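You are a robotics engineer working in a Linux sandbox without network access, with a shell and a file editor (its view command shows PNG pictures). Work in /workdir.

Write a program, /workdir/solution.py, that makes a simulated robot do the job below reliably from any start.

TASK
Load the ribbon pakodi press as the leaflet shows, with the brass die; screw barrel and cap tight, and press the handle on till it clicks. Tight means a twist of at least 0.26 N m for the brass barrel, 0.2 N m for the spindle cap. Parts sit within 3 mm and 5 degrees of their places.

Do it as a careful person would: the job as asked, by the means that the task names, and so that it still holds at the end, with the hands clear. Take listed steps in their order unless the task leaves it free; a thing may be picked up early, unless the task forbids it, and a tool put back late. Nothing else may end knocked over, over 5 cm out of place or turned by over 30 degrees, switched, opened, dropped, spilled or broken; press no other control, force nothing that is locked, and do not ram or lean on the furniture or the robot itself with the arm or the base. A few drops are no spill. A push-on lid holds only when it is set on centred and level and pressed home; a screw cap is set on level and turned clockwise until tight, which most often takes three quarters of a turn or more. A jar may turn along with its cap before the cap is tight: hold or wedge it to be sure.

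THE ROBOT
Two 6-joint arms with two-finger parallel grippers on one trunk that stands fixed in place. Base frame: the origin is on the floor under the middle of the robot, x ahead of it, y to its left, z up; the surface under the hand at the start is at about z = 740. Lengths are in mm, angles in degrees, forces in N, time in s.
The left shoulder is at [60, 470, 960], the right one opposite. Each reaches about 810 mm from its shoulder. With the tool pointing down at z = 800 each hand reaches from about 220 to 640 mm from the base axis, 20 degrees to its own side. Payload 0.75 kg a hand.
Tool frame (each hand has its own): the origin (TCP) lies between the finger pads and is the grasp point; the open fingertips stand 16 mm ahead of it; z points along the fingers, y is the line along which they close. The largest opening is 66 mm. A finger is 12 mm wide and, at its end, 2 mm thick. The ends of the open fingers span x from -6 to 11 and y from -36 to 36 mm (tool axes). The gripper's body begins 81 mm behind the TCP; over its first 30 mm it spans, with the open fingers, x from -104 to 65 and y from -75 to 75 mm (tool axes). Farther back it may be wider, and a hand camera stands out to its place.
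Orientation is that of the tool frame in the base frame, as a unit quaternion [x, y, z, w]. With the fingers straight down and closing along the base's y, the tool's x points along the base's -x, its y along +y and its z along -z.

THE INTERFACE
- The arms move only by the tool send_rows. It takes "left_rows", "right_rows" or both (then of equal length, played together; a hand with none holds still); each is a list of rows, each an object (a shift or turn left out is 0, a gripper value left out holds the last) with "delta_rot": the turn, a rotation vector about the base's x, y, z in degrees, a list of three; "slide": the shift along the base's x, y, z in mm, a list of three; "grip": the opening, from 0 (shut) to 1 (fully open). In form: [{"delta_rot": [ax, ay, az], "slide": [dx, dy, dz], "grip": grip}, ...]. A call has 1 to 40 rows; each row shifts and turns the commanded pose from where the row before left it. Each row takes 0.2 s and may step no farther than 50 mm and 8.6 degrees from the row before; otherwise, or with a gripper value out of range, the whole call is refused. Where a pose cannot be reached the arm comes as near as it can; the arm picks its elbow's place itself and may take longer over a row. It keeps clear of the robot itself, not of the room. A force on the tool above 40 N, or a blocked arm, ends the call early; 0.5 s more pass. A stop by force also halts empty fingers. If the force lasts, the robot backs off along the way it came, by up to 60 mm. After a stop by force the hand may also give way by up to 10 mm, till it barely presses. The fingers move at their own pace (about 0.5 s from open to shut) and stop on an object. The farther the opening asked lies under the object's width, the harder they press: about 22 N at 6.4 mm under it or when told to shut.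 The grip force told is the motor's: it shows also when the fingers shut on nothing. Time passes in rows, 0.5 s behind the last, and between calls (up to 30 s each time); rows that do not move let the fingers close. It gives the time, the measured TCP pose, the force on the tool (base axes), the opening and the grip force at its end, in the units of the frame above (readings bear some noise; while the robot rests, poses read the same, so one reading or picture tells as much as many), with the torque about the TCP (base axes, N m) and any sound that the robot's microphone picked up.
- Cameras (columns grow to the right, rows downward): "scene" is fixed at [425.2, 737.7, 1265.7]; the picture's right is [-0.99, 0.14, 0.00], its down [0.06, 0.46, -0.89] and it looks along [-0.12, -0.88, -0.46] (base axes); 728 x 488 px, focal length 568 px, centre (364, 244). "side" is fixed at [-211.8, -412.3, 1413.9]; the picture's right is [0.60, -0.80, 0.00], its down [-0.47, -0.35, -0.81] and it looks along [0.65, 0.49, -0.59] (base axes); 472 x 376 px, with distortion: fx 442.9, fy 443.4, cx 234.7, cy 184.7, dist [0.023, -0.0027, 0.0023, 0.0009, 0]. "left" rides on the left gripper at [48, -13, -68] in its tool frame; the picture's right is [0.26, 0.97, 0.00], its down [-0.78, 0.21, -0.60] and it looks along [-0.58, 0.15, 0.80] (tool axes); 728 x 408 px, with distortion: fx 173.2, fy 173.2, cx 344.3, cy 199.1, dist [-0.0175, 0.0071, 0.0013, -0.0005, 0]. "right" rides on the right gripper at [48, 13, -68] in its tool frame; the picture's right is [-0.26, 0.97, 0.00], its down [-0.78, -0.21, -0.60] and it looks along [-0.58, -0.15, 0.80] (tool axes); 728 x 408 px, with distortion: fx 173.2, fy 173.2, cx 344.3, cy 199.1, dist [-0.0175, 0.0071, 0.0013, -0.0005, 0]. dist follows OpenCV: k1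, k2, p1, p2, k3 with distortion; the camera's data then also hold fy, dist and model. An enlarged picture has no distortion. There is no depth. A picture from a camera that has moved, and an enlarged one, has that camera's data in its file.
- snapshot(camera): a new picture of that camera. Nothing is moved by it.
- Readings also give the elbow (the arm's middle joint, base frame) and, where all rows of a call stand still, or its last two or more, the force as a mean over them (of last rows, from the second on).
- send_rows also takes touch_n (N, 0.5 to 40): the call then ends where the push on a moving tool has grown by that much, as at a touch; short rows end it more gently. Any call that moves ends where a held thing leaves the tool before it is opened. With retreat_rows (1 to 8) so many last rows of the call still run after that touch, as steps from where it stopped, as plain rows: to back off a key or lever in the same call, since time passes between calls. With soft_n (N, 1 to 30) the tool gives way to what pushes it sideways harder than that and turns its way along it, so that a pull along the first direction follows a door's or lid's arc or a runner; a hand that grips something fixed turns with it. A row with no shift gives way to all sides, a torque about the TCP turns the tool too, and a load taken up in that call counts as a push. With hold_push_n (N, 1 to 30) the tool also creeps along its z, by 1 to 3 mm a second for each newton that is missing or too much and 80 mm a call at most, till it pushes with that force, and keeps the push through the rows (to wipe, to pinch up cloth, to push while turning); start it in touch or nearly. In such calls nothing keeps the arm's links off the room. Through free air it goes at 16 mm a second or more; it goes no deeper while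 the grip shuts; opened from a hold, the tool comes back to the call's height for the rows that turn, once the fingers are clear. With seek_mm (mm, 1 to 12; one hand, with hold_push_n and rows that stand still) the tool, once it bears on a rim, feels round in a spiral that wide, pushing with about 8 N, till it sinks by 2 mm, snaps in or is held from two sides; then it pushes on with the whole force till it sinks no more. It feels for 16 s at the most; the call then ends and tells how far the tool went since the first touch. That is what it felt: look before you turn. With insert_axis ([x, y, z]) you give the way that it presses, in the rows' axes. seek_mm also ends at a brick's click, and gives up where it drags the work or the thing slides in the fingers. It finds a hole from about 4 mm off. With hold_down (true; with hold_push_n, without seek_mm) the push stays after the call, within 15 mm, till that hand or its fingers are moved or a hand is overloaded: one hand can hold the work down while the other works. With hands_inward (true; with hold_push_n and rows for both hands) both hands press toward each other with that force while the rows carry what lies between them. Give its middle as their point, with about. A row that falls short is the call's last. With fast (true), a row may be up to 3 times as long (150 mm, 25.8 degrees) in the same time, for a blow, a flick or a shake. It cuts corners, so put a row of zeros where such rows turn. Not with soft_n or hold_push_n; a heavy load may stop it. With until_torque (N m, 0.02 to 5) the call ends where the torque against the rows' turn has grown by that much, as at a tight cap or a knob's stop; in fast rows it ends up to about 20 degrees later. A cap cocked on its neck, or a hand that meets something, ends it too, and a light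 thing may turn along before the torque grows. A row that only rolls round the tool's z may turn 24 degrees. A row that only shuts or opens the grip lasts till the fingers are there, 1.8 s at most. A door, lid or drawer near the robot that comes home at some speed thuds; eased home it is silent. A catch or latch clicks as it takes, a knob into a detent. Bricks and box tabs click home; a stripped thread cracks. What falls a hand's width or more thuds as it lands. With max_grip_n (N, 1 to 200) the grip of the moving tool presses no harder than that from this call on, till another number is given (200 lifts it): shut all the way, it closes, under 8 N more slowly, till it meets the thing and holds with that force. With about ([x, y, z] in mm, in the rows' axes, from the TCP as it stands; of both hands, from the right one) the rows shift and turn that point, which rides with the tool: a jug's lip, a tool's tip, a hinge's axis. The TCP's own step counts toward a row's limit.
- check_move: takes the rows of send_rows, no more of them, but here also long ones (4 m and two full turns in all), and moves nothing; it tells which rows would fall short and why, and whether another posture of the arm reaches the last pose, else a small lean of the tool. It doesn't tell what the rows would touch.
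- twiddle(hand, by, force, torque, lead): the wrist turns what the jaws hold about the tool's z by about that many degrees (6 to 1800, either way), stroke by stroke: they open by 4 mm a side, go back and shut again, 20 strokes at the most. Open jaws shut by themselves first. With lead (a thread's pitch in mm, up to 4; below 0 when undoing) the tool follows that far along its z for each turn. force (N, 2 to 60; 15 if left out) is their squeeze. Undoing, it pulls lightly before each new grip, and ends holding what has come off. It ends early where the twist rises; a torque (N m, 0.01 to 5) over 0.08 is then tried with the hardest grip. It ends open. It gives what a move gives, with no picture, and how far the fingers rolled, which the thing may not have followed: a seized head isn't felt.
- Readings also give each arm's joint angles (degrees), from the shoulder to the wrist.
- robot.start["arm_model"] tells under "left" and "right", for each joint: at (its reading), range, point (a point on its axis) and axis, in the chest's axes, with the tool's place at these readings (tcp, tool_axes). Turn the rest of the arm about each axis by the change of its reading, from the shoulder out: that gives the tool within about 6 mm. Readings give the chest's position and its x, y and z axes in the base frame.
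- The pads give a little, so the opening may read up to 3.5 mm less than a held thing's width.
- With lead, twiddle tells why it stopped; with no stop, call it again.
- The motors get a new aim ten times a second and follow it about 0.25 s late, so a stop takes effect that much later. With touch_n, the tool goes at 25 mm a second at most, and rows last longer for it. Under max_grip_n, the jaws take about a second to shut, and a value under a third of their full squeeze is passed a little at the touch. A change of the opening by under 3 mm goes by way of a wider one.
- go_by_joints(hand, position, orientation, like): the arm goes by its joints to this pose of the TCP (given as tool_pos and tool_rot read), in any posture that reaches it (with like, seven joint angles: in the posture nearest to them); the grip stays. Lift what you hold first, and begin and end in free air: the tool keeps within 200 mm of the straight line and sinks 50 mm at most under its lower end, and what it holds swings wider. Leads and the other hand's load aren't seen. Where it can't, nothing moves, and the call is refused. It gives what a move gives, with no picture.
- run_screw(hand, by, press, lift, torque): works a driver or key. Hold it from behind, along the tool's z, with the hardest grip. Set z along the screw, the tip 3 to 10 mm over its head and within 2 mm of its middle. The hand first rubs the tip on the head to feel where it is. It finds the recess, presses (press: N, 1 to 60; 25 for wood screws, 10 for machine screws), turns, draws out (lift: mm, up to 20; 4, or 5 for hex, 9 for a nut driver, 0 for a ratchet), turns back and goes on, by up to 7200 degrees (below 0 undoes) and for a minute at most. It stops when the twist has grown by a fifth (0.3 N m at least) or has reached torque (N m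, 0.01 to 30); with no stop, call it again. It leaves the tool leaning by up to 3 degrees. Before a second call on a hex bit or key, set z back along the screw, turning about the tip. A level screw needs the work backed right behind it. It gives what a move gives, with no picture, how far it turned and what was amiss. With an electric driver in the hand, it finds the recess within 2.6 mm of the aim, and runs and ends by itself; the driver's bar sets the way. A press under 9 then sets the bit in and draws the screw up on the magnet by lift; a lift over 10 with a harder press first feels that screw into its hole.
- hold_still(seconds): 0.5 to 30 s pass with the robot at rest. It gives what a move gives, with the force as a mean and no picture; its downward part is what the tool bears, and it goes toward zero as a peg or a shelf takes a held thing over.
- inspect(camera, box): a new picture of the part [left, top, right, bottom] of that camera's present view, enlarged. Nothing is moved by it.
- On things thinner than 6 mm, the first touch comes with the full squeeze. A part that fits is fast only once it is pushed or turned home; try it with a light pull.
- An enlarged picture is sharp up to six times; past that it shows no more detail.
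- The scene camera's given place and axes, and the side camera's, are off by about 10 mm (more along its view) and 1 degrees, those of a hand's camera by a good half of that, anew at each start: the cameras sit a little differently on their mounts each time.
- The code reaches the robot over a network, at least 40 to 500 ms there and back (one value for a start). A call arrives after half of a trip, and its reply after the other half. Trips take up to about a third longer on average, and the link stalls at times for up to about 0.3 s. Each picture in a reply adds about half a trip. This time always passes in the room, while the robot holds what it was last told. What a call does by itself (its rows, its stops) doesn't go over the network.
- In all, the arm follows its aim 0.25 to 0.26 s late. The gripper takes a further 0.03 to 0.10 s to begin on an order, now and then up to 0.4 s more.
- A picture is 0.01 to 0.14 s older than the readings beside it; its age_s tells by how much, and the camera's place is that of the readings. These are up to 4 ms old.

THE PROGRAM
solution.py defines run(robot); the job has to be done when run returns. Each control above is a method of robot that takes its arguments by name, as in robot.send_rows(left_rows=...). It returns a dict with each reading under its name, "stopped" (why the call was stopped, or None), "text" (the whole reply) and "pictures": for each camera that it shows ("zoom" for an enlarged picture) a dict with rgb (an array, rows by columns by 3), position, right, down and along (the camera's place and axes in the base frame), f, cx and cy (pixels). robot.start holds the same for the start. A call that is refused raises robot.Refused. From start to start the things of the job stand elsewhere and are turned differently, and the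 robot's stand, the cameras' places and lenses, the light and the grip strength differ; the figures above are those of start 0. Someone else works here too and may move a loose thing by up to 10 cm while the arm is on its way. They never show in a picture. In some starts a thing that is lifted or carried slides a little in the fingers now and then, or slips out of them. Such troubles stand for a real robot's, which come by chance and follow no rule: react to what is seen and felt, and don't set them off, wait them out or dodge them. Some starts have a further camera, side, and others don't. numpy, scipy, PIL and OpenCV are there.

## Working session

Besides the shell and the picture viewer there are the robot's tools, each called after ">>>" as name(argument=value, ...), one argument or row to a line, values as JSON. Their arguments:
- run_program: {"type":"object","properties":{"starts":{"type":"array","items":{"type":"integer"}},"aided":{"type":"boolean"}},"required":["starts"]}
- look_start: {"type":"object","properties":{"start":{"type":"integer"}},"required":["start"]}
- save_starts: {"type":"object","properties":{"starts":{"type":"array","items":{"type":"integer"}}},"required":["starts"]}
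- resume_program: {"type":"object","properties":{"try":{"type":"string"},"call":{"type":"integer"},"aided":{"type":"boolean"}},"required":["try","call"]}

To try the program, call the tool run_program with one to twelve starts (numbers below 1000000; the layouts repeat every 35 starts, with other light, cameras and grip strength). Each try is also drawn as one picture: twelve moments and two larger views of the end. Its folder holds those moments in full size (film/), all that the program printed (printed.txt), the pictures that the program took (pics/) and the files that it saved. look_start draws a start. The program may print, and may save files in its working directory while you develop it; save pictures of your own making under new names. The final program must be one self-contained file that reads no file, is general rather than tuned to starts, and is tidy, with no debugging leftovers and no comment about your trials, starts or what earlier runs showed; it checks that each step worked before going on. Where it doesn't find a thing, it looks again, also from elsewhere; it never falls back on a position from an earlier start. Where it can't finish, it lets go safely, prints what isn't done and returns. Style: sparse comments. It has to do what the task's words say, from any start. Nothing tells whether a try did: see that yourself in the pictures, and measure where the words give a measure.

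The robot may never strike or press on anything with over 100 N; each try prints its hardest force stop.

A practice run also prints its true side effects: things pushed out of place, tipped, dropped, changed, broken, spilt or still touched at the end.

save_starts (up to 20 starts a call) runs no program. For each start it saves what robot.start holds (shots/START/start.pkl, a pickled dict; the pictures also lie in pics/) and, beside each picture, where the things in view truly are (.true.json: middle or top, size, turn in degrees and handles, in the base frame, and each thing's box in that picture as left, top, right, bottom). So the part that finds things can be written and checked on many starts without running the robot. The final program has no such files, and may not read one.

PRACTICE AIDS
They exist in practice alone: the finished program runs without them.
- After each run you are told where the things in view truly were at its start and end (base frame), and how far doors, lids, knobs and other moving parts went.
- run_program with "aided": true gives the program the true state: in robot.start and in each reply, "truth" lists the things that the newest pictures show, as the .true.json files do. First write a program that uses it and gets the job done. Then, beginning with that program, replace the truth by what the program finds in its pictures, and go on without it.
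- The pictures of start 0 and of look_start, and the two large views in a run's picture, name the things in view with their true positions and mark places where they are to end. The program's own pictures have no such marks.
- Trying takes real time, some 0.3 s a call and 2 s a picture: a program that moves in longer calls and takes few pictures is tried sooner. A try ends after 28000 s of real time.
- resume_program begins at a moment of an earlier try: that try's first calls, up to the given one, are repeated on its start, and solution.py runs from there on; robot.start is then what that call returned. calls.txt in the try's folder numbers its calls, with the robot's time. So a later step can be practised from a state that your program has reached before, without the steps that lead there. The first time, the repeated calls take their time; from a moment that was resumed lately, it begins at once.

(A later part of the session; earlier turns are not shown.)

>>> run_program(
  starts=[353,322,323,325,326,330,332,334,335,337,341,347],
)

```text
start 353: the program ran to its end; ended at 767 s after 649 calls; force stops 0; side effects: none; picture: runs/050_start353/film.png
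truly, at the start (base frame, mm): press stand middle [276.0, -37.0, 791.0], turned 153.0 degrees; slotted die middle [236.0, 292.0, 768.0], turned -88.0 degrees; dough roll middle [348.0, 139.0, 773.0], turned -62.0 degrees; brass piston middle [429.0, -213.0, 753.0], turned -15.0 degrees; brass barrel middle [450.0, 184.0, 785.0], turned 100.0 degrees; spindle cap middle [315.0, -279.0, 792.0], turned -108.0 degrees; cross handle middle [459.0, -35.0, 753.0], turned -146.0 degrees; sev die middle [239.0, 206.0, 768.0], turned -88.0 degrees; die rest middle [238.0, 249.0, 753.0], turned -88.0 degrees; steel saucer middle [420.0, 310.0, 746.0], turned -90.0 degrees; leaflet middle [645.0, 36.0, 873.0], turned -88.0 degrees
truly, at the end (base frame, mm): press stand middle [279.0, -36.0, 791.0], turned 154.0 degrees; slotted die middle [289.0, -17.0, 830.0], turned -86.0 degrees; dough roll middle [288.0, -16.0, 865.0], turned -52.0 degrees; brass piston middle [288.0, -17.0, 911.0], turned 3.0 degrees; brass barrel middle [288.0, -16.0, 877.0], turned 41.0 degrees; spindle cap middle [288.0, -16.0, 962.0], turned 55.0 degrees; cross handle middle [288.0, -16.0, 1013.0], turned -86.0 degrees; steel saucer middle [420.0, 310.0, 746.0], turned -90.0 degrees; die rest middle [238.0, 249.0, 753.0], turned -88.0 degrees; sev die middle [239.0, 206.0, 768.0], turned -88.0 degrees
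The press is loaded.

start 322: the program ran to its end; ended at 919 s after 662 calls; force stops 0; side effects: none; picture: runs/050_start322/film.png
truly, at the start (base frame, mm): press stand middle [436.0, -91.0, 791.0], turned -98.0 degrees; slotted die middle [268.0, 177.0, 768.0], turned -99.0 degrees; dough roll middle [239.0, 301.0, 773.0], turned -23.0 degrees; brass piston middle [249.0, -282.0, 753.0], turned 80.0 degrees; brass barrel middle [456.0, 74.0, 785.0], turned 178.0 degrees; spindle cap middle [395.0, -312.0, 792.0], turned -126.0 degrees; cross handle middle [246.0, -194.0, 753.0], turned -14.0 degrees; sev die middle [255.0, 92.0, 768.0], turned -99.0 degrees; die rest middle [262.0, 135.0, 753.0], turned -99.0 degrees; steel saucer middle [420.0, 210.0, 746.0], turned -90.0 degrees; leaflet middle [695.0, -119.0, 873.0], turned -80.0 degrees
truly, at the end (base frame, mm): press stand middle [430.0, -94.0, 791.0], turned -105.0 degrees; slotted die middle [409.0, -88.0, 830.0], turned 7.0 degrees; dough roll middle [409.0, -90.0, 865.0], turned 58.0 degrees; brass piston middle [409.0, -88.0, 911.0], turned 34.0 degrees; brass barrel middle [409.0, -89.0, 877.0], turned -163.0 degrees; spindle cap middle [409.0, -89.0, 962.0], turned -129.0 degrees; cross handle middle [409.0, -89.0, 1013.0], turned -165.0 degrees; steel saucer middle [420.0, 210.0, 746.0], turned -90.0 degrees; empty tin middle [560.0, 610.0, 763.0], turned -90.0 degrees
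The press is loaded.

start 323: the program ran to its end; ended at 1112 s after 997 calls; force stops 0; side effects: none; picture: runs/050_start323/film.png
truly, at the start (base frame, mm): press stand middle [562.0, -45.0, 791.0], turned 171.0 degrees; slotted die middle [415.0, 234.0, 768.0], turned -85.0 degrees; dough roll middle [597.0, 400.0, 773.0], turned 178.0 degrees; brass piston middle [645.0, -289.0, 753.0], turned 19.0 degrees; brass barrel middle [519.0, 113.0, 785.0], turned -55.0 degrees; spindle cap middle [502.0, -268.0, 792.0], turned -167.0 degrees; cross handle middle [392.0, -234.0, 753.0], turned -116.0 degrees; sev die middle [422.0, 148.0, 768.0], turned -85.0 degrees; die rest middle [418.0, 191.0, 753.0], turned -85.0 degrees
truly, at the end (base frame, mm): press stand middle [554.0, -43.0, 791.0], turned 166.0 degrees; slotted die middle [558.0, -21.0, 830.0], turned -140.0 degrees; dough roll middle [560.0, -22.0, 865.0], turned -167.0 degrees; brass piston middle [559.0, -22.0, 911.0], turned 3.0 degrees; brass barrel middle [559.0, -22.0, 877.0], turned -147.0 degrees; spindle cap middle [559.0, -22.0, 962.0], turned 152.0 degrees; cross handle middle [559.0, -22.0, 1013.0], turned 45.0 degrees; steel saucer middle [570.0, 310.0, 746.0], turned -90.0 degrees; die rest middle [418.0, 191.0, 753.0], turned -85.0 degrees; sev die middle [422.0, 148.0, 768.0], turned -85.0 degrees
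Fitting the barrel: the left arm was stopped: stopped in row 7 (left hand): the held thing left the tool; the commanded pose is now the measured one.
The press is loaded.

start 325: the program ran to its end; ended at 2384 s after 3156 calls; force stops 1, the hardest at 40 N; side effects: press cap on the floor; press cap was dropped, not set down; picture: runs/050_start325/film.png
truly, at the start (base frame, mm): press stand middle [444.0, -91.0, 791.0], turned 4.0 degrees; slotted die middle [329.0, 293.0, 768.0], turned -95.0 degrees; dough roll middle [364.0, 424.0, 773.0], turned 82.0 degrees; brass piston middle [296.0, -30.0, 753.0], turned 149.0 degrees; brass barrel middle [366.0, 61.0, 785.0], turned -31.0 degrees; spindle cap middle [447.0, -312.0, 792.0], turned -123.0 degrees; cross handle middle [295.0, -290.0, 753.0], turned -41.0 degrees; sev die middle [322.0, 207.0, 768.0], turned -95.0 degrees; die rest middle [325.0, 250.0, 753.0], turned -95.0 degrees; steel saucer middle [470.0, 310.0, 746.0], turned -90.0 degrees
truly, at the end (base frame, mm): press stand middle [445.0, -92.0, 791.0], turned 4.0 degrees; slotted die middle [445.0, -115.0, 830.0], turned -1.0 degrees; dough roll middle [446.0, -113.0, 865.0], turned 112.0 degrees; brass piston middle [446.0, -113.0, 911.0], turned 122.0 degrees; brass barrel middle [446.0, -114.0, 877.0], turned 34.0 degrees; spindle cap middle [221.0, -349.0, 20.0], turned -30.0 degrees; cross handle middle [295.0, -290.0, 753.0], turned -41.0 degrees; steel saucer middle [470.0, 310.0, 746.0], turned -90.0 degrees; die rest middle [325.0, 250.0, 753.0], turned -95.0 degrees; sev die middle [322.0, 207.0, 768.0], turned -95.0 degrees
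Fitting the spindle cap: the right arm was stopped: stopped in row 9 (right hand): the held thing left the tool; the commanded pose is now the measured one.
Fitting the spindle cap: the spindle cap was not found.
Fitting the spindle cap: the spindle cap was not found.
Fitting the spindle cap: the spindle cap was not found.
Fitting the spindle cap: the spindle cap was not found.
Fitting the spindle cap: the spindle cap was not found.
Fitting the spindle cap: the spindle cap was not found.
Fitting the spindle cap: the spindle cap was not found.
Gave up: the spindle cap could not be fitted.
Not fitted: spindle cap, handle.

start 326: the program ran to its end; ended at 840 s after 757 calls; force stops 0; side effects: none; picture: runs/050_start326/film.png
truly, at the start (base frame, mm): press stand middle [428.0, -103.0, 791.0], turned -153.0 degrees; slotted die middle [339.0, 213.0, 768.0], turned -70.0 degrees; dough roll middle [622.0, 279.0, 773.0], turned 94.0 degrees; brass piston middle [344.0, -451.0, 753.0], turned -92.0 degrees; brass barrel middle [568.0, 82.0, 785.0], turned 32.0 degrees; spindle cap middle [309.0, -330.0, 792.0], turned 2.0 degrees; cross handle middle [474.0, -334.0, 753.0], turned 158.0 degrees; dal tin middle [620.0, 750.0, 763.0], turned -90.0 degrees; empty tin middle [660.0, 610.0, 763.0], turned -90.0 degrees; sev die middle [368.0, 132.0, 768.0], turned -70.0 degrees; carrier frame middle [655.0, 930.0, 850.0], turned -90.0 degrees
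truly, at the end (base frame, mm): press stand middle [427.0, -102.0, 791.0], turned -154.0 degrees; slotted die middle [417.0, -82.0, 830.0], turned 29.0 degrees; dough roll middle [418.0, -83.0, 865.0], turned 101.0 degrees; brass piston middle [418.0, -83.0, 911.0], turned -71.0 degrees; brass barrel middle [417.0, -82.0, 877.0], turned -31.0 degrees; spindle cap middle [417.0, -82.0, 962.0], turned -121.0 degrees; cross handle middle [417.0, -82.0, 1013.0], turned -153.0 degrees; steel saucer middle [520.0, 210.0, 746.0], turned -90.0 degrees; die rest middle [353.0, 172.0, 753.0], turned -70.0 degrees; sev die middle [368.0, 132.0, 768.0], turned -70.0 degrees
Fitting the dough roll: the dough roll is not where it was.
The press is loaded.

start 330: the program ran to its end; ended at 801 s after 635 calls; force stops 0; side effects: none; picture: runs/050_start330/film.png
truly, at the start (base frame, mm): press stand middle [331.0, 58.0, 791.0], turned -78.0 degrees; slotted die middle [282.0, 312.0, 768.0], turned -91.0 degrees; dough roll middle [450.0, 259.0, 773.0], turned 56.0 degrees; brass piston middle [517.0, -94.0, 753.0], turned -88.0 degrees; brass barrel middle [373.0, 255.0, 785.0], turned 85.0 degrees; spindle cap middle [325.0, -171.0, 792.0], turned 14.0 degrees; cross handle middle [343.0, -298.0, 753.0], turned -57.0 degrees; sev die middle [280.0, 226.0, 768.0], turned -91.0 degrees; die rest middle [281.0, 269.0, 753.0], turned -91.0 degrees; steel saucer middle [420.0, 360.0, 746.0], turned -90.0 degrees
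truly, at the end (base frame, mm): press stand middle [332.0, 58.0, 791.0], turned -78.0 degrees; slotted die middle [311.0, 54.0, 830.0], turned 41.0 degrees; dough roll middle [311.0, 53.0, 865.0], turned -107.0 degrees; brass piston middle [311.0, 53.0, 911.0], turned -142.0 degrees; brass barrel middle [311.0, 54.0, 877.0], turned -96.0 degrees; spindle cap middle [311.0, 54.0, 962.0], turned 51.0 degrees; cross handle middle [311.0, 54.0, 1013.0], turned -138.0 degrees; steel saucer middle [420.0, 360.0, 746.0], turned -90.0 degrees; die rest middle [281.0, 269.0, 753.0], turned -91.0 degrees; sev die middle [280.0, 226.0, 768.0], turned -91.0 degrees
The press is loaded.

start 332: the program ran to its end; ended at 857 s after 634 calls; force stops 0; side effects: none; picture: runs/050_start332/film.png
truly, at the start (base frame, mm): press stand middle [351.0, -32.0, 791.0], turned 47.0 degrees; slotted die middle [356.0, 286.0, 768.0], turned -87.0 degrees; dough roll middle [636.0, 316.0, 773.0], turned -3.0 degrees; brass piston middle [515.0, -55.0, 753.0], turned 24.0 degrees; brass barrel middle [537.0, 33.0, 785.0], turned -22.0 degrees; spindle cap middle [448.0, -275.0, 792.0], turned 157.0 degrees; cross handle middle [374.0, -237.0, 753.0], turned -95.0 degrees; sev die middle [360.0, 200.0, 768.0], turned -87.0 degrees; die rest middle [358.0, 243.0, 753.0], turned -87.0 degrees; leaflet middle [738.0, 14.0, 873.0], turned -86.0 degrees
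truly, at the end (base frame, mm): press stand middle [349.0, -31.0, 791.0], turned 49.0 degrees; slotted die middle [366.0, -47.0, 830.0], turned -72.0 degrees; dough roll middle [365.0, -46.0, 865.0], turned 32.0 degrees; brass piston middle [365.0, -46.0, 911.0], turned 53.0 degrees; brass barrel middle [365.0, -46.0, 877.0], turned 20.0 degrees; spindle cap middle [365.0, -46.0, 962.0], turned 161.0 degrees; cross handle middle [365.0, -46.0, 1013.0], turned 109.0 degrees; steel saucer middle [520.0, 310.0, 746.0], turned -90.0 degrees; die rest middle [358.0, 243.0, 753.0], turned -87.0 degrees; sev die middle [360.0, 200.0, 768.0], turned -87.0 degrees
The press is loaded.

start 334: the program ran to its end; ended at 890 s after 769 calls; force stops 0; side effects: none; picture: runs/050_start334/film.png
truly, at the start (base frame, mm): press stand middle [373.0, 29.0, 791.0], turned 82.0 degrees; slotted die middle [283.0, 390.0, 768.0], turned -105.0 degrees; dough roll middle [435.0, 529.0, 773.0], turned 138.0 degrees; brass piston middle [274.0, -224.0, 753.0], turned 87.0 degrees; brass barrel middle [219.0, 197.0, 785.0], turned -171.0 degrees; spindle cap middle [225.0, 74.0, 792.0], turned -132.0 degrees; cross handle middle [259.0, -130.0, 753.0], turned 166.0 degrees; sev die middle [260.0, 307.0, 768.0], turned -105.0 degrees; die rest middle [272.0, 348.0, 753.0], turned -105.0 degrees; steel saucer middle [420.0, 410.0, 746.0], turned -90.0 degrees; leaflet middle [615.0, 21.0, 873.0], turned -99.0 degrees
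truly, at the end (base frame, mm): press stand middle [374.0, 31.0, 791.0], turned 81.0 degrees; slotted die middle [395.0, 28.0, 830.0], turned 20.0 degrees; dough roll middle [395.0, 28.0, 865.0], turned 92.0 degrees; brass piston middle [395.0, 27.0, 911.0], turned 29.0 degrees; brass barrel middle [395.0, 27.0, 877.0], turned -18.0 degrees; spindle cap middle [395.0, 27.0, 962.0], turned -61.0 degrees; cross handle middle [395.0, 27.0, 1013.0], turned 21.0 degrees; steel saucer middle [420.0, 410.0, 746.0], turned -90.0 degrees; sev die middle [260.0, 307.0, 768.0], turned -105.0 degrees; die rest middle [272.0, 348.0, 753.0], turned -105.0 degrees
Fitting the piston: the piston is not where it was.
The press is loaded.

start 335: the program ran to its end; ended at 996 s after 802 calls; force stops 0; side effects: none; picture: runs/050_start335/film.png
truly, at the start (base frame, mm): press stand middle [360.0, 8.0, 791.0], turned 53.0 degrees; slotted die middle [355.0, 297.0, 768.0], turned -89.0 degrees; dough roll middle [424.0, 383.0, 773.0], turned -115.0 degrees; brass piston middle [544.0, 138.0, 753.0], turned 93.0 degrees; brass barrel middle [582.0, -20.0, 785.0], turned 165.0 degrees; spindle cap middle [403.0, -166.0, 792.0], turned 95.0 degrees; cross handle middle [578.0, -304.0, 753.0], turned 46.0 degrees; sev die middle [356.0, 211.0, 768.0], turned -89.0 degrees; die rest middle [356.0, 254.0, 753.0], turned -89.0 degrees; steel saucer middle [520.0, 310.0, 746.0], turned -90.0 degrees
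truly, at the end (base frame, mm): press stand middle [361.0, 9.0, 791.0], turned 52.0 degrees; slotted die middle [377.0, -4.0, 830.0], turned 171.0 degrees; dough roll middle [376.0, -5.0, 865.0], turned -133.0 degrees; brass piston middle [378.0, -4.0, 911.0], turned 81.0 degrees; brass barrel middle [378.0, -4.0, 877.0], turned 91.0 degrees; spindle cap middle [378.0, -4.0, 962.0], turned 82.0 degrees; cross handle middle [378.0, -4.0, 1013.0], turned -9.0 degrees; die rest middle [356.0, 254.0, 753.0], turned -89.0 degrees; steel saucer middle [520.0, 310.0, 746.0], turned -90.0 degrees; sev die middle [356.0, 211.0, 768.0], turned -89.0 degrees
Fitting the dough roll: the dough roll is not where it was.
The press is loaded.

start 337: the program ran to its end; ended at 1079 s after 897 calls; force stops 0; side effects: none; picture: runs/050_start337/film.png
truly, at the start (base frame, mm): press stand middle [547.0, 141.0, 791.0], turned -175.0 degrees; slotted die middle [441.0, 412.0, 768.0], turned -90.0 degrees; dough roll middle [590.0, 284.0, 773.0], turned -72.0 degrees; brass piston middle [516.0, -178.0, 753.0], turned -94.0 degrees; brass barrel middle [420.0, -11.0, 785.0], turned -19.0 degrees; spindle cap middle [605.0, -175.0, 792.0], turned 123.0 degrees; cross handle middle [434.0, -84.0, 753.0], turned 177.0 degrees; sev die middle [442.0, 326.0, 768.0], turned -90.0 degrees; die rest middle [441.0, 369.0, 753.0], turned -90.0 degrees
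truly, at the end (base frame, mm): press stand middle [548.0, 142.0, 791.0], turned -178.0 degrees; slotted die middle [548.0, 163.0, 830.0], turned 2.0 degrees; dough roll middle [547.0, 164.0, 865.0], turned 4.0 degrees; brass piston middle [547.0, 163.0, 911.0], turned -127.0 degrees; brass barrel middle [547.0, 164.0, 877.0], turned 80.0 degrees; spindle cap middle [547.0, 164.0, 962.0], turned -164.0 degrees; cross handle middle [547.0, 164.0, 1013.0], turned -177.0 degrees; sev die middle [442.0, 326.0, 768.0], turned -90.0 degrees; die rest middle [441.0, 369.0, 753.0], turned -90.0 degrees; steel saucer middle [570.0, 410.0, 746.0], turned -90.0 degrees
The press is loaded.

start 341: the program ran to its end; ended at 1441 s after 988 calls; force stops 0; side effects: none; picture: runs/050_start341/film.png
truly, at the start (base frame, mm): press stand middle [471.0, -91.0, 791.0], turned 90.0 degrees; slotted die middle [319.0, 107.0, 768.0], turned -89.0 degrees; dough roll middle [284.0, -88.0, 773.0], turned -138.0 degrees; brass piston middle [507.0, -301.0, 753.0], turned -54.0 degrees; brass barrel middle [401.0, 323.0, 785.0], turned 42.0 degrees; spindle cap middle [331.0, -415.0, 792.0], turned 157.0 degrees; cross handle middle [399.0, -278.0, 753.0], turned 93.0 degrees; sev die middle [321.0, 21.0, 768.0], turned -89.0 degrees; die rest middle [320.0, 64.0, 753.0], turned -89.0 degrees; steel saucer middle [470.0, 210.0, 746.0], turned -90.0 degrees; leaflet middle [685.0, -189.0, 873.0], turned -93.0 degrees
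truly, at the end (base frame, mm): press stand middle [471.0, -89.0, 791.0], turned 89.0 degrees; slotted die middle [492.0, -88.0, 830.0], turned -87.0 degrees; dough roll middle [492.0, -90.0, 865.0], turned 76.0 degrees; brass piston middle [492.0, -90.0, 911.0], turned 10.0 degrees; brass barrel middle [493.0, -90.0, 877.0], turned -159.0 degrees; spindle cap middle [493.0, -90.0, 962.0], turned -142.0 degrees; cross handle middle [493.0, -90.0, 1013.0], turned 84.0 degrees; steel saucer middle [470.0, 210.0, 746.0], turned -90.0 degrees; empty tin middle [610.0, 610.0, 763.0], turned -90.0 degrees; leaflet middle [685.0, -189.0, 873.0], turned -93.0 degrees
Fitting the dough roll: the dough roll is not where it was.
Fitting the piston: the right arm was stopped: stopped in row 7 (right hand): the held thing left the tool; the commanded pose is now the measured one.
The press is loaded.

start 347: the program ran to its end; ended at 1279 s after 1110 calls; force stops 0; side effects: none; picture: runs/050_start347/film.png
truly, at the start (base frame, mm): press stand middle [363.0, 21.0, 791.0], turned 114.0 degrees; slotted die middle [345.0, 288.0, 768.0], turned -62.0 degrees; dough roll middle [564.0, 235.0, 773.0], turned -178.0 degrees; brass piston middle [407.0, -316.0, 753.0], turned 146.0 degrees; brass barrel middle [533.0, 162.0, 785.0], turned -14.0 degrees; spindle cap middle [379.0, -167.0, 792.0], turned -174.0 degrees; cross handle middle [431.0, -389.0, 753.0], turned -171.0 degrees; sev die middle [386.0, 212.0, 768.0], turned -62.0 degrees; die rest middle [365.0, 250.0, 753.0], turned -62.0 degrees; steel saucer middle [520.0, 310.0, 746.0], turned -90.0 degrees
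truly, at the end (base frame, mm): press stand middle [363.0, 21.0, 791.0], turned 114.0 degrees; slotted die middle [383.0, 29.0, 830.0], turned 53.0 degrees; dough roll middle [384.0, 30.0, 865.0], turned -110.0 degrees; brass piston middle [384.0, 31.0, 911.0], turned -167.0 degrees; brass barrel middle [383.0, 30.0, 877.0], turned -38.0 degrees; spindle cap middle [383.0, 30.0, 962.0], turned 75.0 degrees; cross handle middle [383.0, 30.0, 1013.0], turned 59.0 degrees; steel saucer middle [520.0, 310.0, 746.0], turned -90.0 degrees; die rest middle [365.0, 250.0, 753.0], turned -62.0 degrees; sev die middle [386.0, 212.0, 768.0], turned -62.0 degrees
Fitting the barrel: the barrel has turned in the fingers.
Fitting the piston: the right arm was stopped: stopped in row 7 (right hand): the held thing left the tool; the commanded pose is now the measured one.
Fitting the piston: the right arm was stopped: stopped in row 7 (right hand): the held thing left the tool; the commanded pose is now the measured one.
Fitting the handle: the handle is not where it was.
The press is loaded.
```

```bash
cd /workdir && cmp solution.py dev/final_v050.py && echo same; ls runs | tail -15; cat runs/050_start325/printed.txt | tail -40; ls runs/050_start325
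```

```text
same
047_start318
048_start318
049_start318
050_start322
050_start323
050_start325
050_start326
050_start330
050_start332
050_start334
050_start335
050_start337
050_start341
050_start347
050_start353
Fitting the spindle cap: the right arm was stopped: stopped in row 9 (right hand): the held thing left the tool; the commanded pose is now the measured one.
Fitting the spindle cap: the spindle cap was not found.
Fitting the spindle cap: the spindle cap was not found.
Fitting the spindle cap: the spindle cap was not found.
Fitting the spindle cap: the spindle cap was not found.
Fitting the spindle cap: the spindle cap was not found.
Fitting the spindle cap: the spindle cap was not found.
Fitting the spindle cap: the spindle cap was not found.
Gave up: the spindle cap could not be fitted.
Not fitted: spindle cap, handle.
calls.txt
film
film.png
pics
printed.txt
solution.py
```

View /workdir/runs/050_start325/film.png

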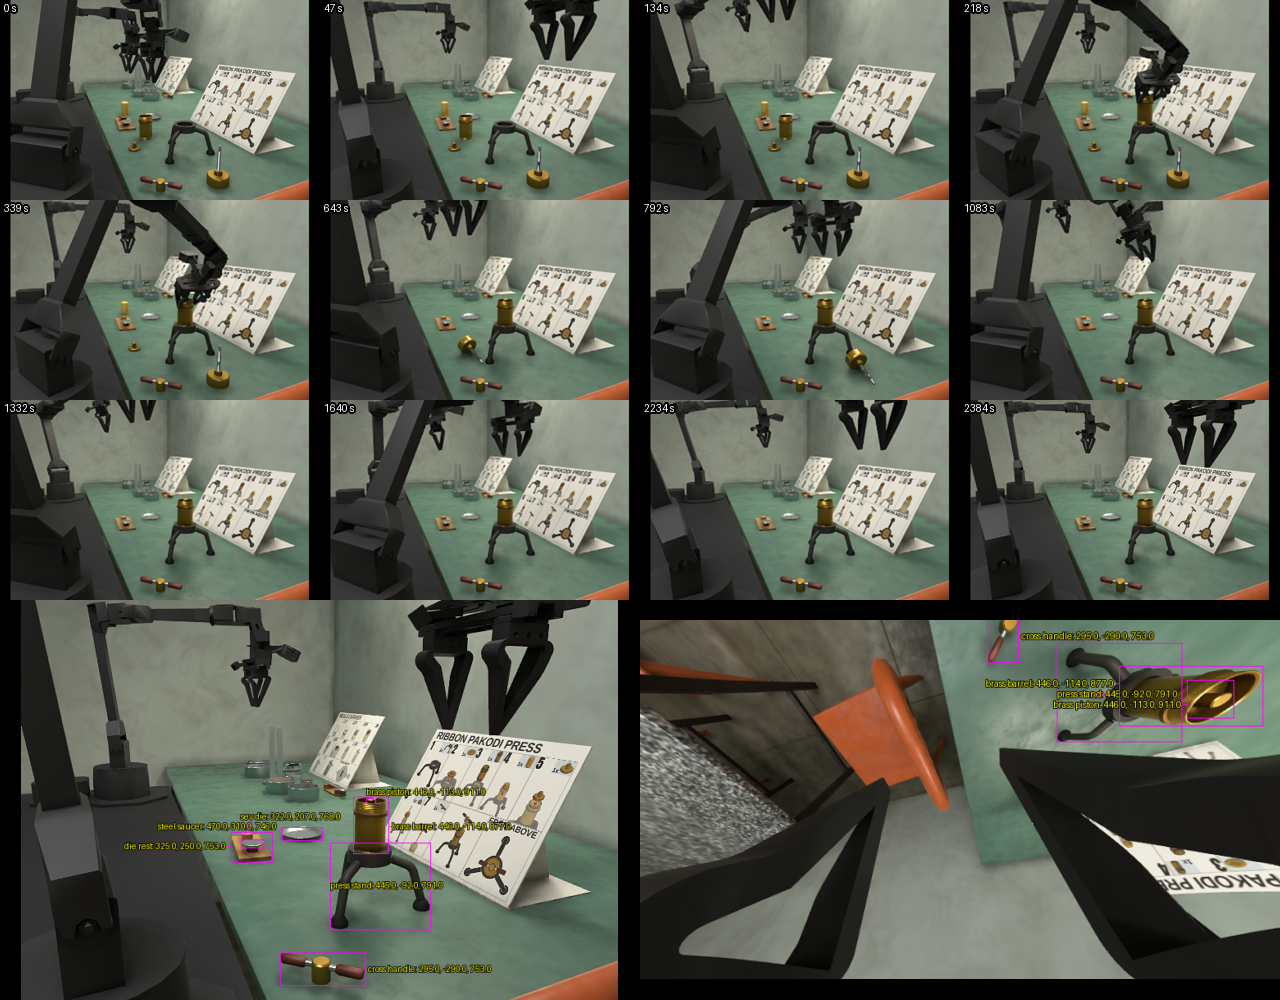

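```bash
cd /workdir && wc -l runs/050_start325/calls.txt && grep -n -i -E "stop|force|thud|block" runs/050_start325/calls.txt | cut -c1-260 | tail -40; ls runs/050_start325/film; ls runs/050_start325/pics | wc -l
```

```text
3156 runs/050_start325/calls.txt
00_0s.png
01_47s.png
02_134s.png
03_218s.png
04_339s.png
05_643s.png
06_792s.png
07_1083s.png
08_1332s.png
09_1640s.png
10_2234s.png
11_2384s.png
4972
```

```bash
cd /workdir && ls src && wc -l src/*.py && head -c 1500 runs/050_start325/calls.txt
```

```text
10_base.py
20_shape.py
25_parts.py
30_view.py
40_fit.py
50_kin.py
60_arm.py
65_find.py
70_plan.py
80_bench.py
85_job.py
90_run.py
   91 src/10_base.py
   97 src/20_shape.py
   92 src/25_parts.py
   90 src/30_view.py
   71 src/40_fit.py
   55 src/50_kin.py
  197 src/60_arm.py
  116 src/65_find.py
  127 src/70_plan.py
  246 src/80_bench.py
  402 src/85_job.py
   15 src/90_run.py
 1599 total
1 1.2 s send_rows
2 2.5 s send_rows
3 5.7 s send_rows
4 6.8 s send_rows
5 10.2 s send_rows
6 11.2 s send_rows
7 12.5 s send_rows
8 12.7 s inspect
9 14.4 s send_rows
10 14.6 s inspect
11 15.9 s send_rows
12 16.0 s inspect
13 17.8 s send_rows
14 17.9 s inspect
15 19.2 s send_rows
16 19.4 s inspect
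17 20.7 s send_rows
18 20.9 s inspect
19 23.8 s send_rows
20 26.3 s send_rows
21 26.4 s snapshot
22 26.7 s inspect
23 27.8 s inspect
24 28.4 s inspect
25 28.8 s inspect
26 29.2 s inspect
27 29.6 s inspect
28 29.9 s inspect
29 30.2 s inspect
30 30.5 s inspect
31 30.8 s inspect
32 31.1 s inspect
33 31.4 s inspect
34 31.7 s inspect
35 32.0 s snapshot
36 32.2 s inspect
37 32.7 s inspect
38 33.0 s inspect
39 33.5 s inspect
40 33.8 s inspect
41 34.5 s inspect
42 34.8 s inspect
43 35.2 s inspect
44 35.5 s inspect
45 35.9 s inspect
46 36.2 s inspect
47 36.6 s inspect
48 38.6 s send_rows
49 40.5 s send_rows
50 40.6 s snapshot
51 40.9 s snapshot
52 43.2 s send_rows
53 44.3 s send_rows
54 46.7 s send_rows
55 47.8 s send_rows
56 52.0 s send_rows
57 53.1 s send_rows
58 54.1 s send_rows
59 54.3 s inspect
60 59.2 s send_rows
61 60.3 s send_rows
62 60.4 s inspect
63 63.5 s send_rows
64 64.5 s send_rows
65 64.7 s inspect
66 67.4 s send_rows
67 67.5 s inspect
68 73.4 s send_rows
69 74.5 s send_rows
70 77.5 s send_rows
71 77.7 s inspect
72 84.4 s send_rows
73 84.6 s inspect
74 88.3 s send_rows
75 88.4 s inspect
76 94.9 s send_rows
77 95.1 s inspect
78 101.0 s send_rows
79 102.0 s send_rows
80 106.3 s se
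```

```bash
cd /workdir && cat src/10_base.py src/60_arm.py src/70_plan.py
```

```text
"""Loads the ribbon pakodi press: die, barrel, dough, piston, spindle cap, handle.

The parts are found by fitting their known shapes to the hand cameras' pictures, and every
grasp and insertion is steered by such fits. Lengths are in mm, angles in degrees.
"""
from contextlib import suppress
from dataclasses import dataclass

import cv2
import numpy as np
from scipy.ndimage import distance_transform_edt, grey_closing
from scipy.optimize import least_squares
from scipy.spatial import ConvexHull
from scipy.spatial.transform import Rotation

X, Y, Z = np.eye(3)
HANDS = ("left", "right")
OPENING = 66.0
TABLE = 740.0
LEVEL = 7.0  # a part that is seen to tilt less than this stands upright


class Trouble(Exception):
    """A step did not work out."""


# ---------------------------------------------------------------- geometry

def norm(v):
    return np.linalg.norm(v, axis=-1)


def unit(v):
    v = np.asarray(v, float)
    return v / np.maximum(norm(v), 1e-9)[..., None]


def rot(vector):
    return Rotation.from_rotvec(vector, degrees=True).as_matrix()


def rotvec(matrix):
    return Rotation.from_matrix(matrix[..., :3, :3]).as_rotvec(degrees=True)


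def pose(position=(0, 0, 0), rotation=np.eye(3)):
    frame = np.tile(np.eye(4), (*np.shape(position)[:-1], 1, 1))
    frame[..., :3, :3], frame[..., :3, 3] = rotation, position
    return frame


def inv(frame):
    return np.linalg.inv(frame)


def apply(frame, points):
    return points @ frame[:3, :3].T + frame[:3, 3]


def shifted(frame, shift):
    return pose(shift) @ frame


def turned(frame, vector, about):
    rotation = rot(vector)
    return pose(about - rotation @ about, rotation) @ frame


def swing(a, b):
    """The shortest turn that takes direction a to direction b."""
    cross = np.cross(a, b)
    return unit(cross) * np.degrees(np.arctan2(norm(cross), np.dot(a, b)))


def tilt_of(frame):
    return np.degrees(np.arctan2(norm(frame[:2, 2]), frame[2, 2]))


def righted(frame, height, limit=20):
    """The frame set upright about its point at that height, unless it is tilted past the limit."""
    return turned(frame, swing(frame[:3, 2], Z) * (tilt_of(frame) < limit), apply(frame, height * Z))


def heading(v):
    return np.degrees(np.arctan2(v[1], v[0]))


def wrap(angle, period=360.0):
    return (angle + period / 2) % period - period / 2


def camera_frame(picture):
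    u, _, vt = np.linalg.svd(np.column_stack([picture["right"], picture["down"], picture["along"]]))
    return pose(picture["position"], u @ vt)


def between(a, b, shift, turn):
    """Frames from a (left out) to b, at most shift mm and turn degrees apart."""
    way, twist = b[:3, 3] - a[:3, 3], rotvec(b @ inv(a))
    count = int(max(norm(way) / shift, norm(twist) / turn)) + 1
    return [pose(a[:3, 3] + t * way, rot(t * twist) @ a[:3, :3]) for t in np.arange(1, count + 1) / count]


class Arm:
    """One arm with its gripper and camera. Postures and frames are true ones: readings plus offsets."""

    def __init__(self, robot, hand):
        self.robot, self.hand, self.side = robot, hand, 1 if hand == "left" else -1
        self.linkage = Linkage(robot.start, hand)
        self.offsets = np.zeros(6)
        self.lead = np.zeros(6)   # share of its friction by which each joint's aim runs ahead
        self.drift = np.zeros(3)
        self.heard = ""
        self.read(robot.start)
        self.command, self.goal = self.aim(self.joints), self.tool
        self.lens = robot.start["pictures"][hand]
        self.mount = inv(self.reading) @ camera_frame(self.lens)

    def read(self, reply):
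        self.reply = reply
        axes = Rotation.from_quat(reply[self.hand + "_tool_rot"]).as_matrix()
        self.reading = pose(reply[self.hand + "_tool_pos"], axes)
        self.joints = self.linkage.joints(self.reading)
        self.width = reply[self.hand + "_width"]
        self.heard += str(reply.get("heard") or "")

    @property
    def tool(self):
        return self.linkage.tool(self.joints + self.offsets)

    @property
    def camera(self):
        return self.tool @ self.mount

    def ease(self, frames):
        """Degrees to spare from joint limits, the stretched elbow and the straight wrist."""
        joints = self.linkage.joints(frames) - self.offsets
        return np.minimum(joints - (-120, -60, 16, -115, 14, -165), (120, 79, 158, 115, 115, 165) - joints).min(-1)

    def lifted(self, frame, z):
        """The frame at height z, drawn in toward the shoulder or unbent as far as the arm needs there."""
        frame = shifted(frame, (z - frame[2, 3]) * Z)
        for _ in range(8):
            wrist = frame[:3, 3] - self.linkage.hand * frame[:3, 2] - self.linkage.shoulder
            reach = np.sqrt(max((0.985 * (self.linkage.upper + self.linkage.fore)) ** 2 - wrist[2] ** 2, 0))
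            frame = shifted(frame, min(reach - norm(wrist[:2]), 0) * unit(wrist * (1, 1, 0)))
            joints = self.linkage.joints(frame)
            if joints[4] - self.offsets[4] < 121:
                break
            joints[4] = 118 + self.offsets[4]
            frame[:3, :3] = self.linkage.tool(joints)[:3, :3]
        return frame

    def send(self, rows, **options):
        for first in range(0, len(rows), 40):
            self.read(self.robot.send_rows(**{self.hand + "_rows": rows[first:first + 40]}, **options))
            if self.reply["stopped"] or "out of reach" in self.reply["text"]:
                self.command, self.goal, self.lead = self.reading, self.tool, np.zeros(6)
                return False
        return True

    def aim(self, joints):
        """The command that brings the joints there against their friction and the arm's weight."""
        levers = self.linkage.jacobian(joints)[2]
        sag = levers * (0, 0.13, 0.03, 0, 0, 0)
        friction = np.array([0.12, 0.07 + 0.075 * abs(levers[1]), 0.36, 0.13, 0.18, 0.16])
        return shifted(self.linkage.tool(joints + sag + self.lead * friction), self.drift)

    def follow(self, frames, free=True, rest=1, **options):
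        """Moves through the frames, leading each joint by its lag. In contact (not free), a frame
        that lies beyond what the hand meets sets how hard it presses."""
        rows, before = [], self.linkage.joints(self.goal) - self.offsets
        postures = np.unwrap([before, *(self.linkage.joints(np.array(frames)) - self.offsets)], axis=0, period=360)
        for joints in np.clip(postures[1:], *self.linkage.RANGE):
            self.lead = np.clip(self.lead + 30 * (joints - before), -1, 1)
            for aim in between(self.command, self.aim(joints), 48, 8.3):
                rows.append({"slide": (aim - self.command)[:3, 3].tolist(),
                             "delta_rot": rotvec(aim @ inv(self.command)).tolist()})
                self.command = aim
            before = joints
        self.goal = frames[-1]
        if not self.send(rows + [{}] * rest, **options):
            return False
        if free:
            self.drift = np.clip(self.drift + (self.goal - self.tool)[:3, 3], -8, (8, 8, 18))
            self.command[:3, :3] = rot(0.4 * rotvec(self.tool @ inv(self.goal))) @ self.command[:3, :3]
            self.goal = pose(self.tool[:3, 3], self.goal[:3, :3])
        return True

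    def move(self, frame, step=25, **options):
        return self.follow(between(self.goal, frame, step, step / 4), **options)

    def settle(self, frame, step=25, within=0.9):
        """Moves to the frame through free air, and corrects till the readings agree."""
        for _ in range(4):
            if norm((frame - self.tool)[:3, 3] * (1, 1, 0.5)) < within and norm(rotvec(frame @ inv(self.goal))) < 0.5:
                return
            if not self.move(frame, step):
                raise Trouble(f"the {self.hand} arm was stopped: {self.reply['stopped'] or 'out of reach'}")

    def travel(self, frame, z):
        """Goes up to height z, across, and down to the frame."""
        a, b = self.lifted(self.tool, max(z, self.tool[2, 3])), self.lifted(frame, max(z, frame[2, 3]))
        ends = np.unwrap(self.linkage.joints(np.array([[self.tool, frame], [a, b]])), axis=0, period=360)[1]
        count = int(max(norm((b - a)[:3, 3]) / 35, np.ptp(ends, axis=0).max() / 7)) + 2
        across = [self.lifted(self.linkage.tool(joints), height) for joints, height in
                  zip(np.linspace(*ends, count), np.linspace(a[2, 3], b[2, 3], count))]
        up, down = ([self.lifted(low, height) for height in np.arange(low[2, 3] + 15, high[2, 3], 25)]
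                    for low, high in ((self.tool, a), (frame, b)))
        if not self.follow(up + across + down[::-1]):
            raise Trouble(f"the {self.hand} arm was stopped: {self.reply['stopped'] or 'out of reach'}")
        self.settle(frame, within=3)
        self.command, self.drift = shifted(self.command, -self.drift), np.zeros(3)

    def relax(self):
        """Takes the push off whatever the hand touches."""
        if norm((self.goal - self.tool)[:3, 3]) > 0.3:
            self.lead, self.goal = np.zeros(6), self.tool
            self.follow([self.tool], free=False, rest=0)

    def open(self, width):
        self.send([{"grip": min(width / OPENING, 1)}, {}])

    def shut(self, force):
        self.send([{"grip": 0}, {}], max_grip_n=force)
        if force < 10:
            self.wait_for_fingers()

    def wait_for_fingers(self):
        self.send([{}] * 4)

    def view(self, points=None):
        """A picture from the hand's camera, enlarged about the points; None if they lie outside it."""
        if points is None:
            return View(self.robot.snapshot(camera=self.hand)["pictures"][self.hand], self.camera)
        whole = View(self.lens, self.camera)
        pixels = whole.project(points)
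        if whole.inside(pixels).mean() < 0.15:
            return None
        pixels = np.clip(pixels, 0, whole.size)
        half = whole.size * np.clip((np.ptp(pixels, axis=0) / whole.size).max(), 1 / 6, 1) / 2
        middle = np.clip((pixels.min(0) + pixels.max(0)) / 2, half, whole.size - half)
        box = np.r_[middle - half, middle + half].round().astype(int).tolist()
        return View(self.robot.inspect(camera=self.hand, box=box)["pictures"]["zoom"], self.camera)

    def see(self, shape, guess, spread, tilt, screens=(), above=-np.inf):
        """Looks at the shape (its part above that height) near the guess; gives its frame and the match."""
        points = apply(guess, shape.points[shape.points[:, 2] > above])
        margins = (1.5 * spread + 3) * np.vstack([self.camera[:3, :2].T, -self.camera[:3, :2].T])
        view = self.view((points + margins[:, None]).reshape(-1, 3))
        if view is None:
            return guess, 0.0
        return fit(view, shape, guess, spread, tilt, [*screens, (Fingers(self.width), self.tool)])

    def search(self, shape, guesses, reach, screens):
        """Looks at the shape where it may have any of many frames; gives its frame and the match."""
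        view = self.view(np.vstack([apply(guess, shape.points[::20]) for guess in guesses])) or self.view()
        hiding = [*screens, (Fingers(self.width), self.tool)]
        starts = best([place for guess in guesses for place in rough_places(view, shape, guess, reach, hiding)[:1]], 12)
        tries = [refine(view, shape, start, start, 4, 8, hiding, (8, 5, 3, 2, 1.6)) for start in starts]
        return self.see(shape, best_fit(tries)[0], 2, 4, screens) if tries else (guesses[0], 0.0)

    def sight_fingers(self):
        """Where the camera sits by how the fingers look, and the match. It is least sure along its view."""
        sights = []
        for width in (0.6 * OPENING, 0.8 * OPENING, OPENING):
            self.open(width)
            view = self.view(apply(self.tool, np.array([[0, -70, 12], [0, 70, 12]])))
            sights.append((view, Fingers(self.width)))
        guesses = [shifted(self.tool, depth * self.camera[:3, 2]) for depth in (-20, 0, 20)]
        found = [fit(*sight, guess, 7, 0.4)[0] for sight in sights for guess in guesses]
        tries = [[refine(*sight, frame, self.tool, 7, 0.4, (), (3, 2, 1.6)) for sight in sights] for frame in found]
        frame, score = best_fit(max(tries, key=lambda fits: sum(score for _, score in fits)))
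        return inv(frame) @ self.camera, score

    def find_mount(self):
        """Finds where the camera truly sits, if need be with the fingers before other backgrounds."""
        start, fits = self.goal, []
        for turn in (0, -40, 40):
            self.settle(turned(start, turn * self.side * Z, start[:3, 3]), within=5)
            fits.append(self.sight_fingers())
            if fits[-1][1] > 0.62:
                break
        self.mount, score = best_fit(fits)
        if score < 0.45:
            raise Trouble(f"the {self.hand} camera does not make out the fingers")


# ---------------------------------------------------------------- planning

AZIMUTHS = np.arange(-180, 180, 5.0)
LEANS = (0, 10, 20, 25, 30, 35, 40, 45, 50, 55)
YAWS = np.arange(-180, 180, 30.0)
PLATFORM = (172, 835)  # front edge and top of the robot's own stand
WIDE, NARROW = 22, 9   # how much wider than a part the fingers open
HOPELESS = 50          # a hold that costs more is not tried


@dataclass
class Hold:
    """A way to hold a part, and how awkward it is; a cost under 1 is comfortable."""
    arm: Arm
    tool: np.ndarray
    width: float
    cost: float

    @property
    def lean(self):
        return 180 - tilt_of(self.tool)


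def pinching(point, axes, pad):
    """The tool frame whose fingers meet at the point, pad mm ahead of the TCP."""
    return pose(point - axes @ (3.5, 0, pad), axes)


def lowest_tip(frames, width):
    corners = np.array([(x, y, 16, 1) for x in (-1.5, 9) for y in (-width / 2 - 2, width / 2 + 2)])
    return (frames[..., 2, :] @ corners.T).min(-1)


def grasp(part, foot, azimuth, lean):
    """The tool frame that holds the upright part with its underside at foot."""
    frame = pinching(foot + part.waist * Z, leaning(azimuth, lean), part.pad)
    return shifted(frame, max(foot[2] + 0.3 - lowest_tip(frame, 0).min(), 0) * (foot[2] < TABLE + 18) * Z)


def way_out(tool):
    """The direction nearest to straight up in which the fingers leave what lies between them."""
    return unit(Z - tool[2, 1] * tool[:3, 1])


def hand_balls(arm, frames, width):
    """Centres and radii of balls that hold the gripper above its fingertips; the first six are the fingers."""
    half = min(width, OPENING) / 2
    pairs = np.array([(2.5, half + 5, -5, 10), (1, half + 9, -26, 17), (0, half + 14, -58, 27), (0, 56, -96, 26)])
    balls = np.vstack([(pairs[:, None] * [(1, 1, 1, 1), (1, -1, 1, 1)]).reshape(-1, 4), (52, -13 * arm.side, -77, 15),
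                       (0, 0, -100, 34), (-70, 0, -116, 42), (-10, 0, -140, 40), (0, 0, -195, 42)])
    return balls[:, :3] @ np.swapaxes(frames[..., :3, :3], -1, -2) + frames[..., None, :3, 3], balls[:, 3]


def clearance(arm, frames, width, obstacles):
    """How far the gripper stays from the table, the robot's stand and the obstacles."""
    centres, radii = hand_balls(arm, frames, width)
    x, y, z = np.moveaxis(centres, -1, 0)
    gaps = np.minimum(z - TABLE + 8, norm(np.maximum(centres[..., ::2] - PLATFORM, 0)) - 15)
    for x0, y0, radius, top in obstacles:
        gaps = np.minimum(gaps, np.hypot(np.maximum(np.hypot(x - x0, y - y0) - radius, 0), np.maximum(z - top, 0)))
    return (gaps - radii).min(-1)


def strain(arm, tools, width, rise, obstacles):
    """For each tool frame, how awkward it is to go there and to rise from there."""
    ease = arm.ease(np.array([tools, shifted(tools, rise * Z)])).min(0)
    near = obstacles[norm(obstacles[:, :2] - tools[0, :2, 3]) < 130 + obstacles[:, 3] - TABLE]
    room = np.zeros(len(tools))
    room[ease > -9] = clearance(arm, tools[ease > -9], width, near)
    return np.exp(-np.minimum(ease, 3 * ease) / 7) + np.exp((4 - room) / 9)


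def burden(arm, part, tools):
    """For each tool frame, how near the part's weight there comes to stalling the shoulder."""
    lever = tools[:, :2, 3] - 150 * tools[:, :2, 2] - arm.linkage.shoulder[:2]
    return np.exp(np.minimum(norm(lever) - part.reach, 90) / 5)


def strain_by_azimuth(arm, part, foot, lean, rise, obstacles, carried=True):
    tools, spindle = grasp(part, foot, AZIMUTHS, lean), 9 * (part is CAP and lean < 29)
    return strain(arm, tools, part.width + WIDE, rise, obstacles) + spindle + carried * burden(arm, part, tools)


def askew(part, frame):
    """For each azimuth, the cost of the fingers' coming near the handle's bar."""
    return (wrap(AZIMUTHS - heading(frame[:3, 1]), 180) / 22) ** 4 * (part is HANDLE)


def free_arc(arm, cost):
    """The azimuths on either side of the hand's own between which it turns with ease."""
    azimuth = azimuth_of(arm.tool)
    turns = wrap(AZIMUTHS - azimuth)
    awkward = turns[cost > max(0.3, 2 * cost[abs(turns) < 20].min())]
    return (azimuth + min(awkward[awkward < 0].max(initial=-50) + 5, -15),
            azimuth + max(awkward[awkward > 0].min(initial=50) - 5, 15))


class Grips:
    """One arm's grips across a round section of a part, from all sides, as tool frames in the part's frame."""

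    def __init__(self, arm, part, width, centre, axis=Z, rolls=range(0, 360, 15)):
        axes = np.concatenate([leaning(np.array(rolls), lean) for lean in range(0, 360, 15)])
        tools = pinching(np.array(centre), rot(swing(Z, axis)) @ axes, 11.5 if width < 20 else part.pad)
        centres, radii = hand_balls(arm, tools, width)
        room = (norm(centres[:, 6:, None] - part.shape.points[::8]).min(-1) - radii[6:]).min(-1)
        self.arm, self.part, self.width, self.tools = arm, part, width, tools[room > 10]

    def costs(self, frames, obstacles):
        """How awkward each grip is at each of the part's frames, which differ only in yaw."""
        tools = frames[:, None] @ self.tools
        usable = (tools[0, :, 2, 2] < -0.48) & (lowest_tip(tools[0], self.width + NARROW) > TABLE - 2)
        costs = np.full(tools.shape[:2], np.inf)
        if usable.any():
            tools = tools[:, usable].reshape(-1, 4, 4)
            slant = 0.4 * tools[:, 2, 1] ** 2 + 0.1 * (tools[:, 2, 0] + 0.4) ** 2
            grazing = 0.2 * np.exp((TABLE - lowest_tip(tools, self.width + NARROW)) / 2)
            cost = strain(self.arm, tools, self.width + NARROW, 50, obstacles) + burden(self.arm, self.part, tools)
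            costs[:, usable] = (cost + slant + grazing).reshape(len(frames), -1)
        return costs


def all_grips(arm, part):
    rolls = (75, 90, 105, 255, 270, 285) if part is HANDLE else range(0, 360, 15)
    return [Grips(arm, part, part.width, part.waist * Z, Z, rolls),
            *(Grips(arm, part, part.tumble.width, centre, part.tumble.axis) for centre in part.tumble.centres)]
```

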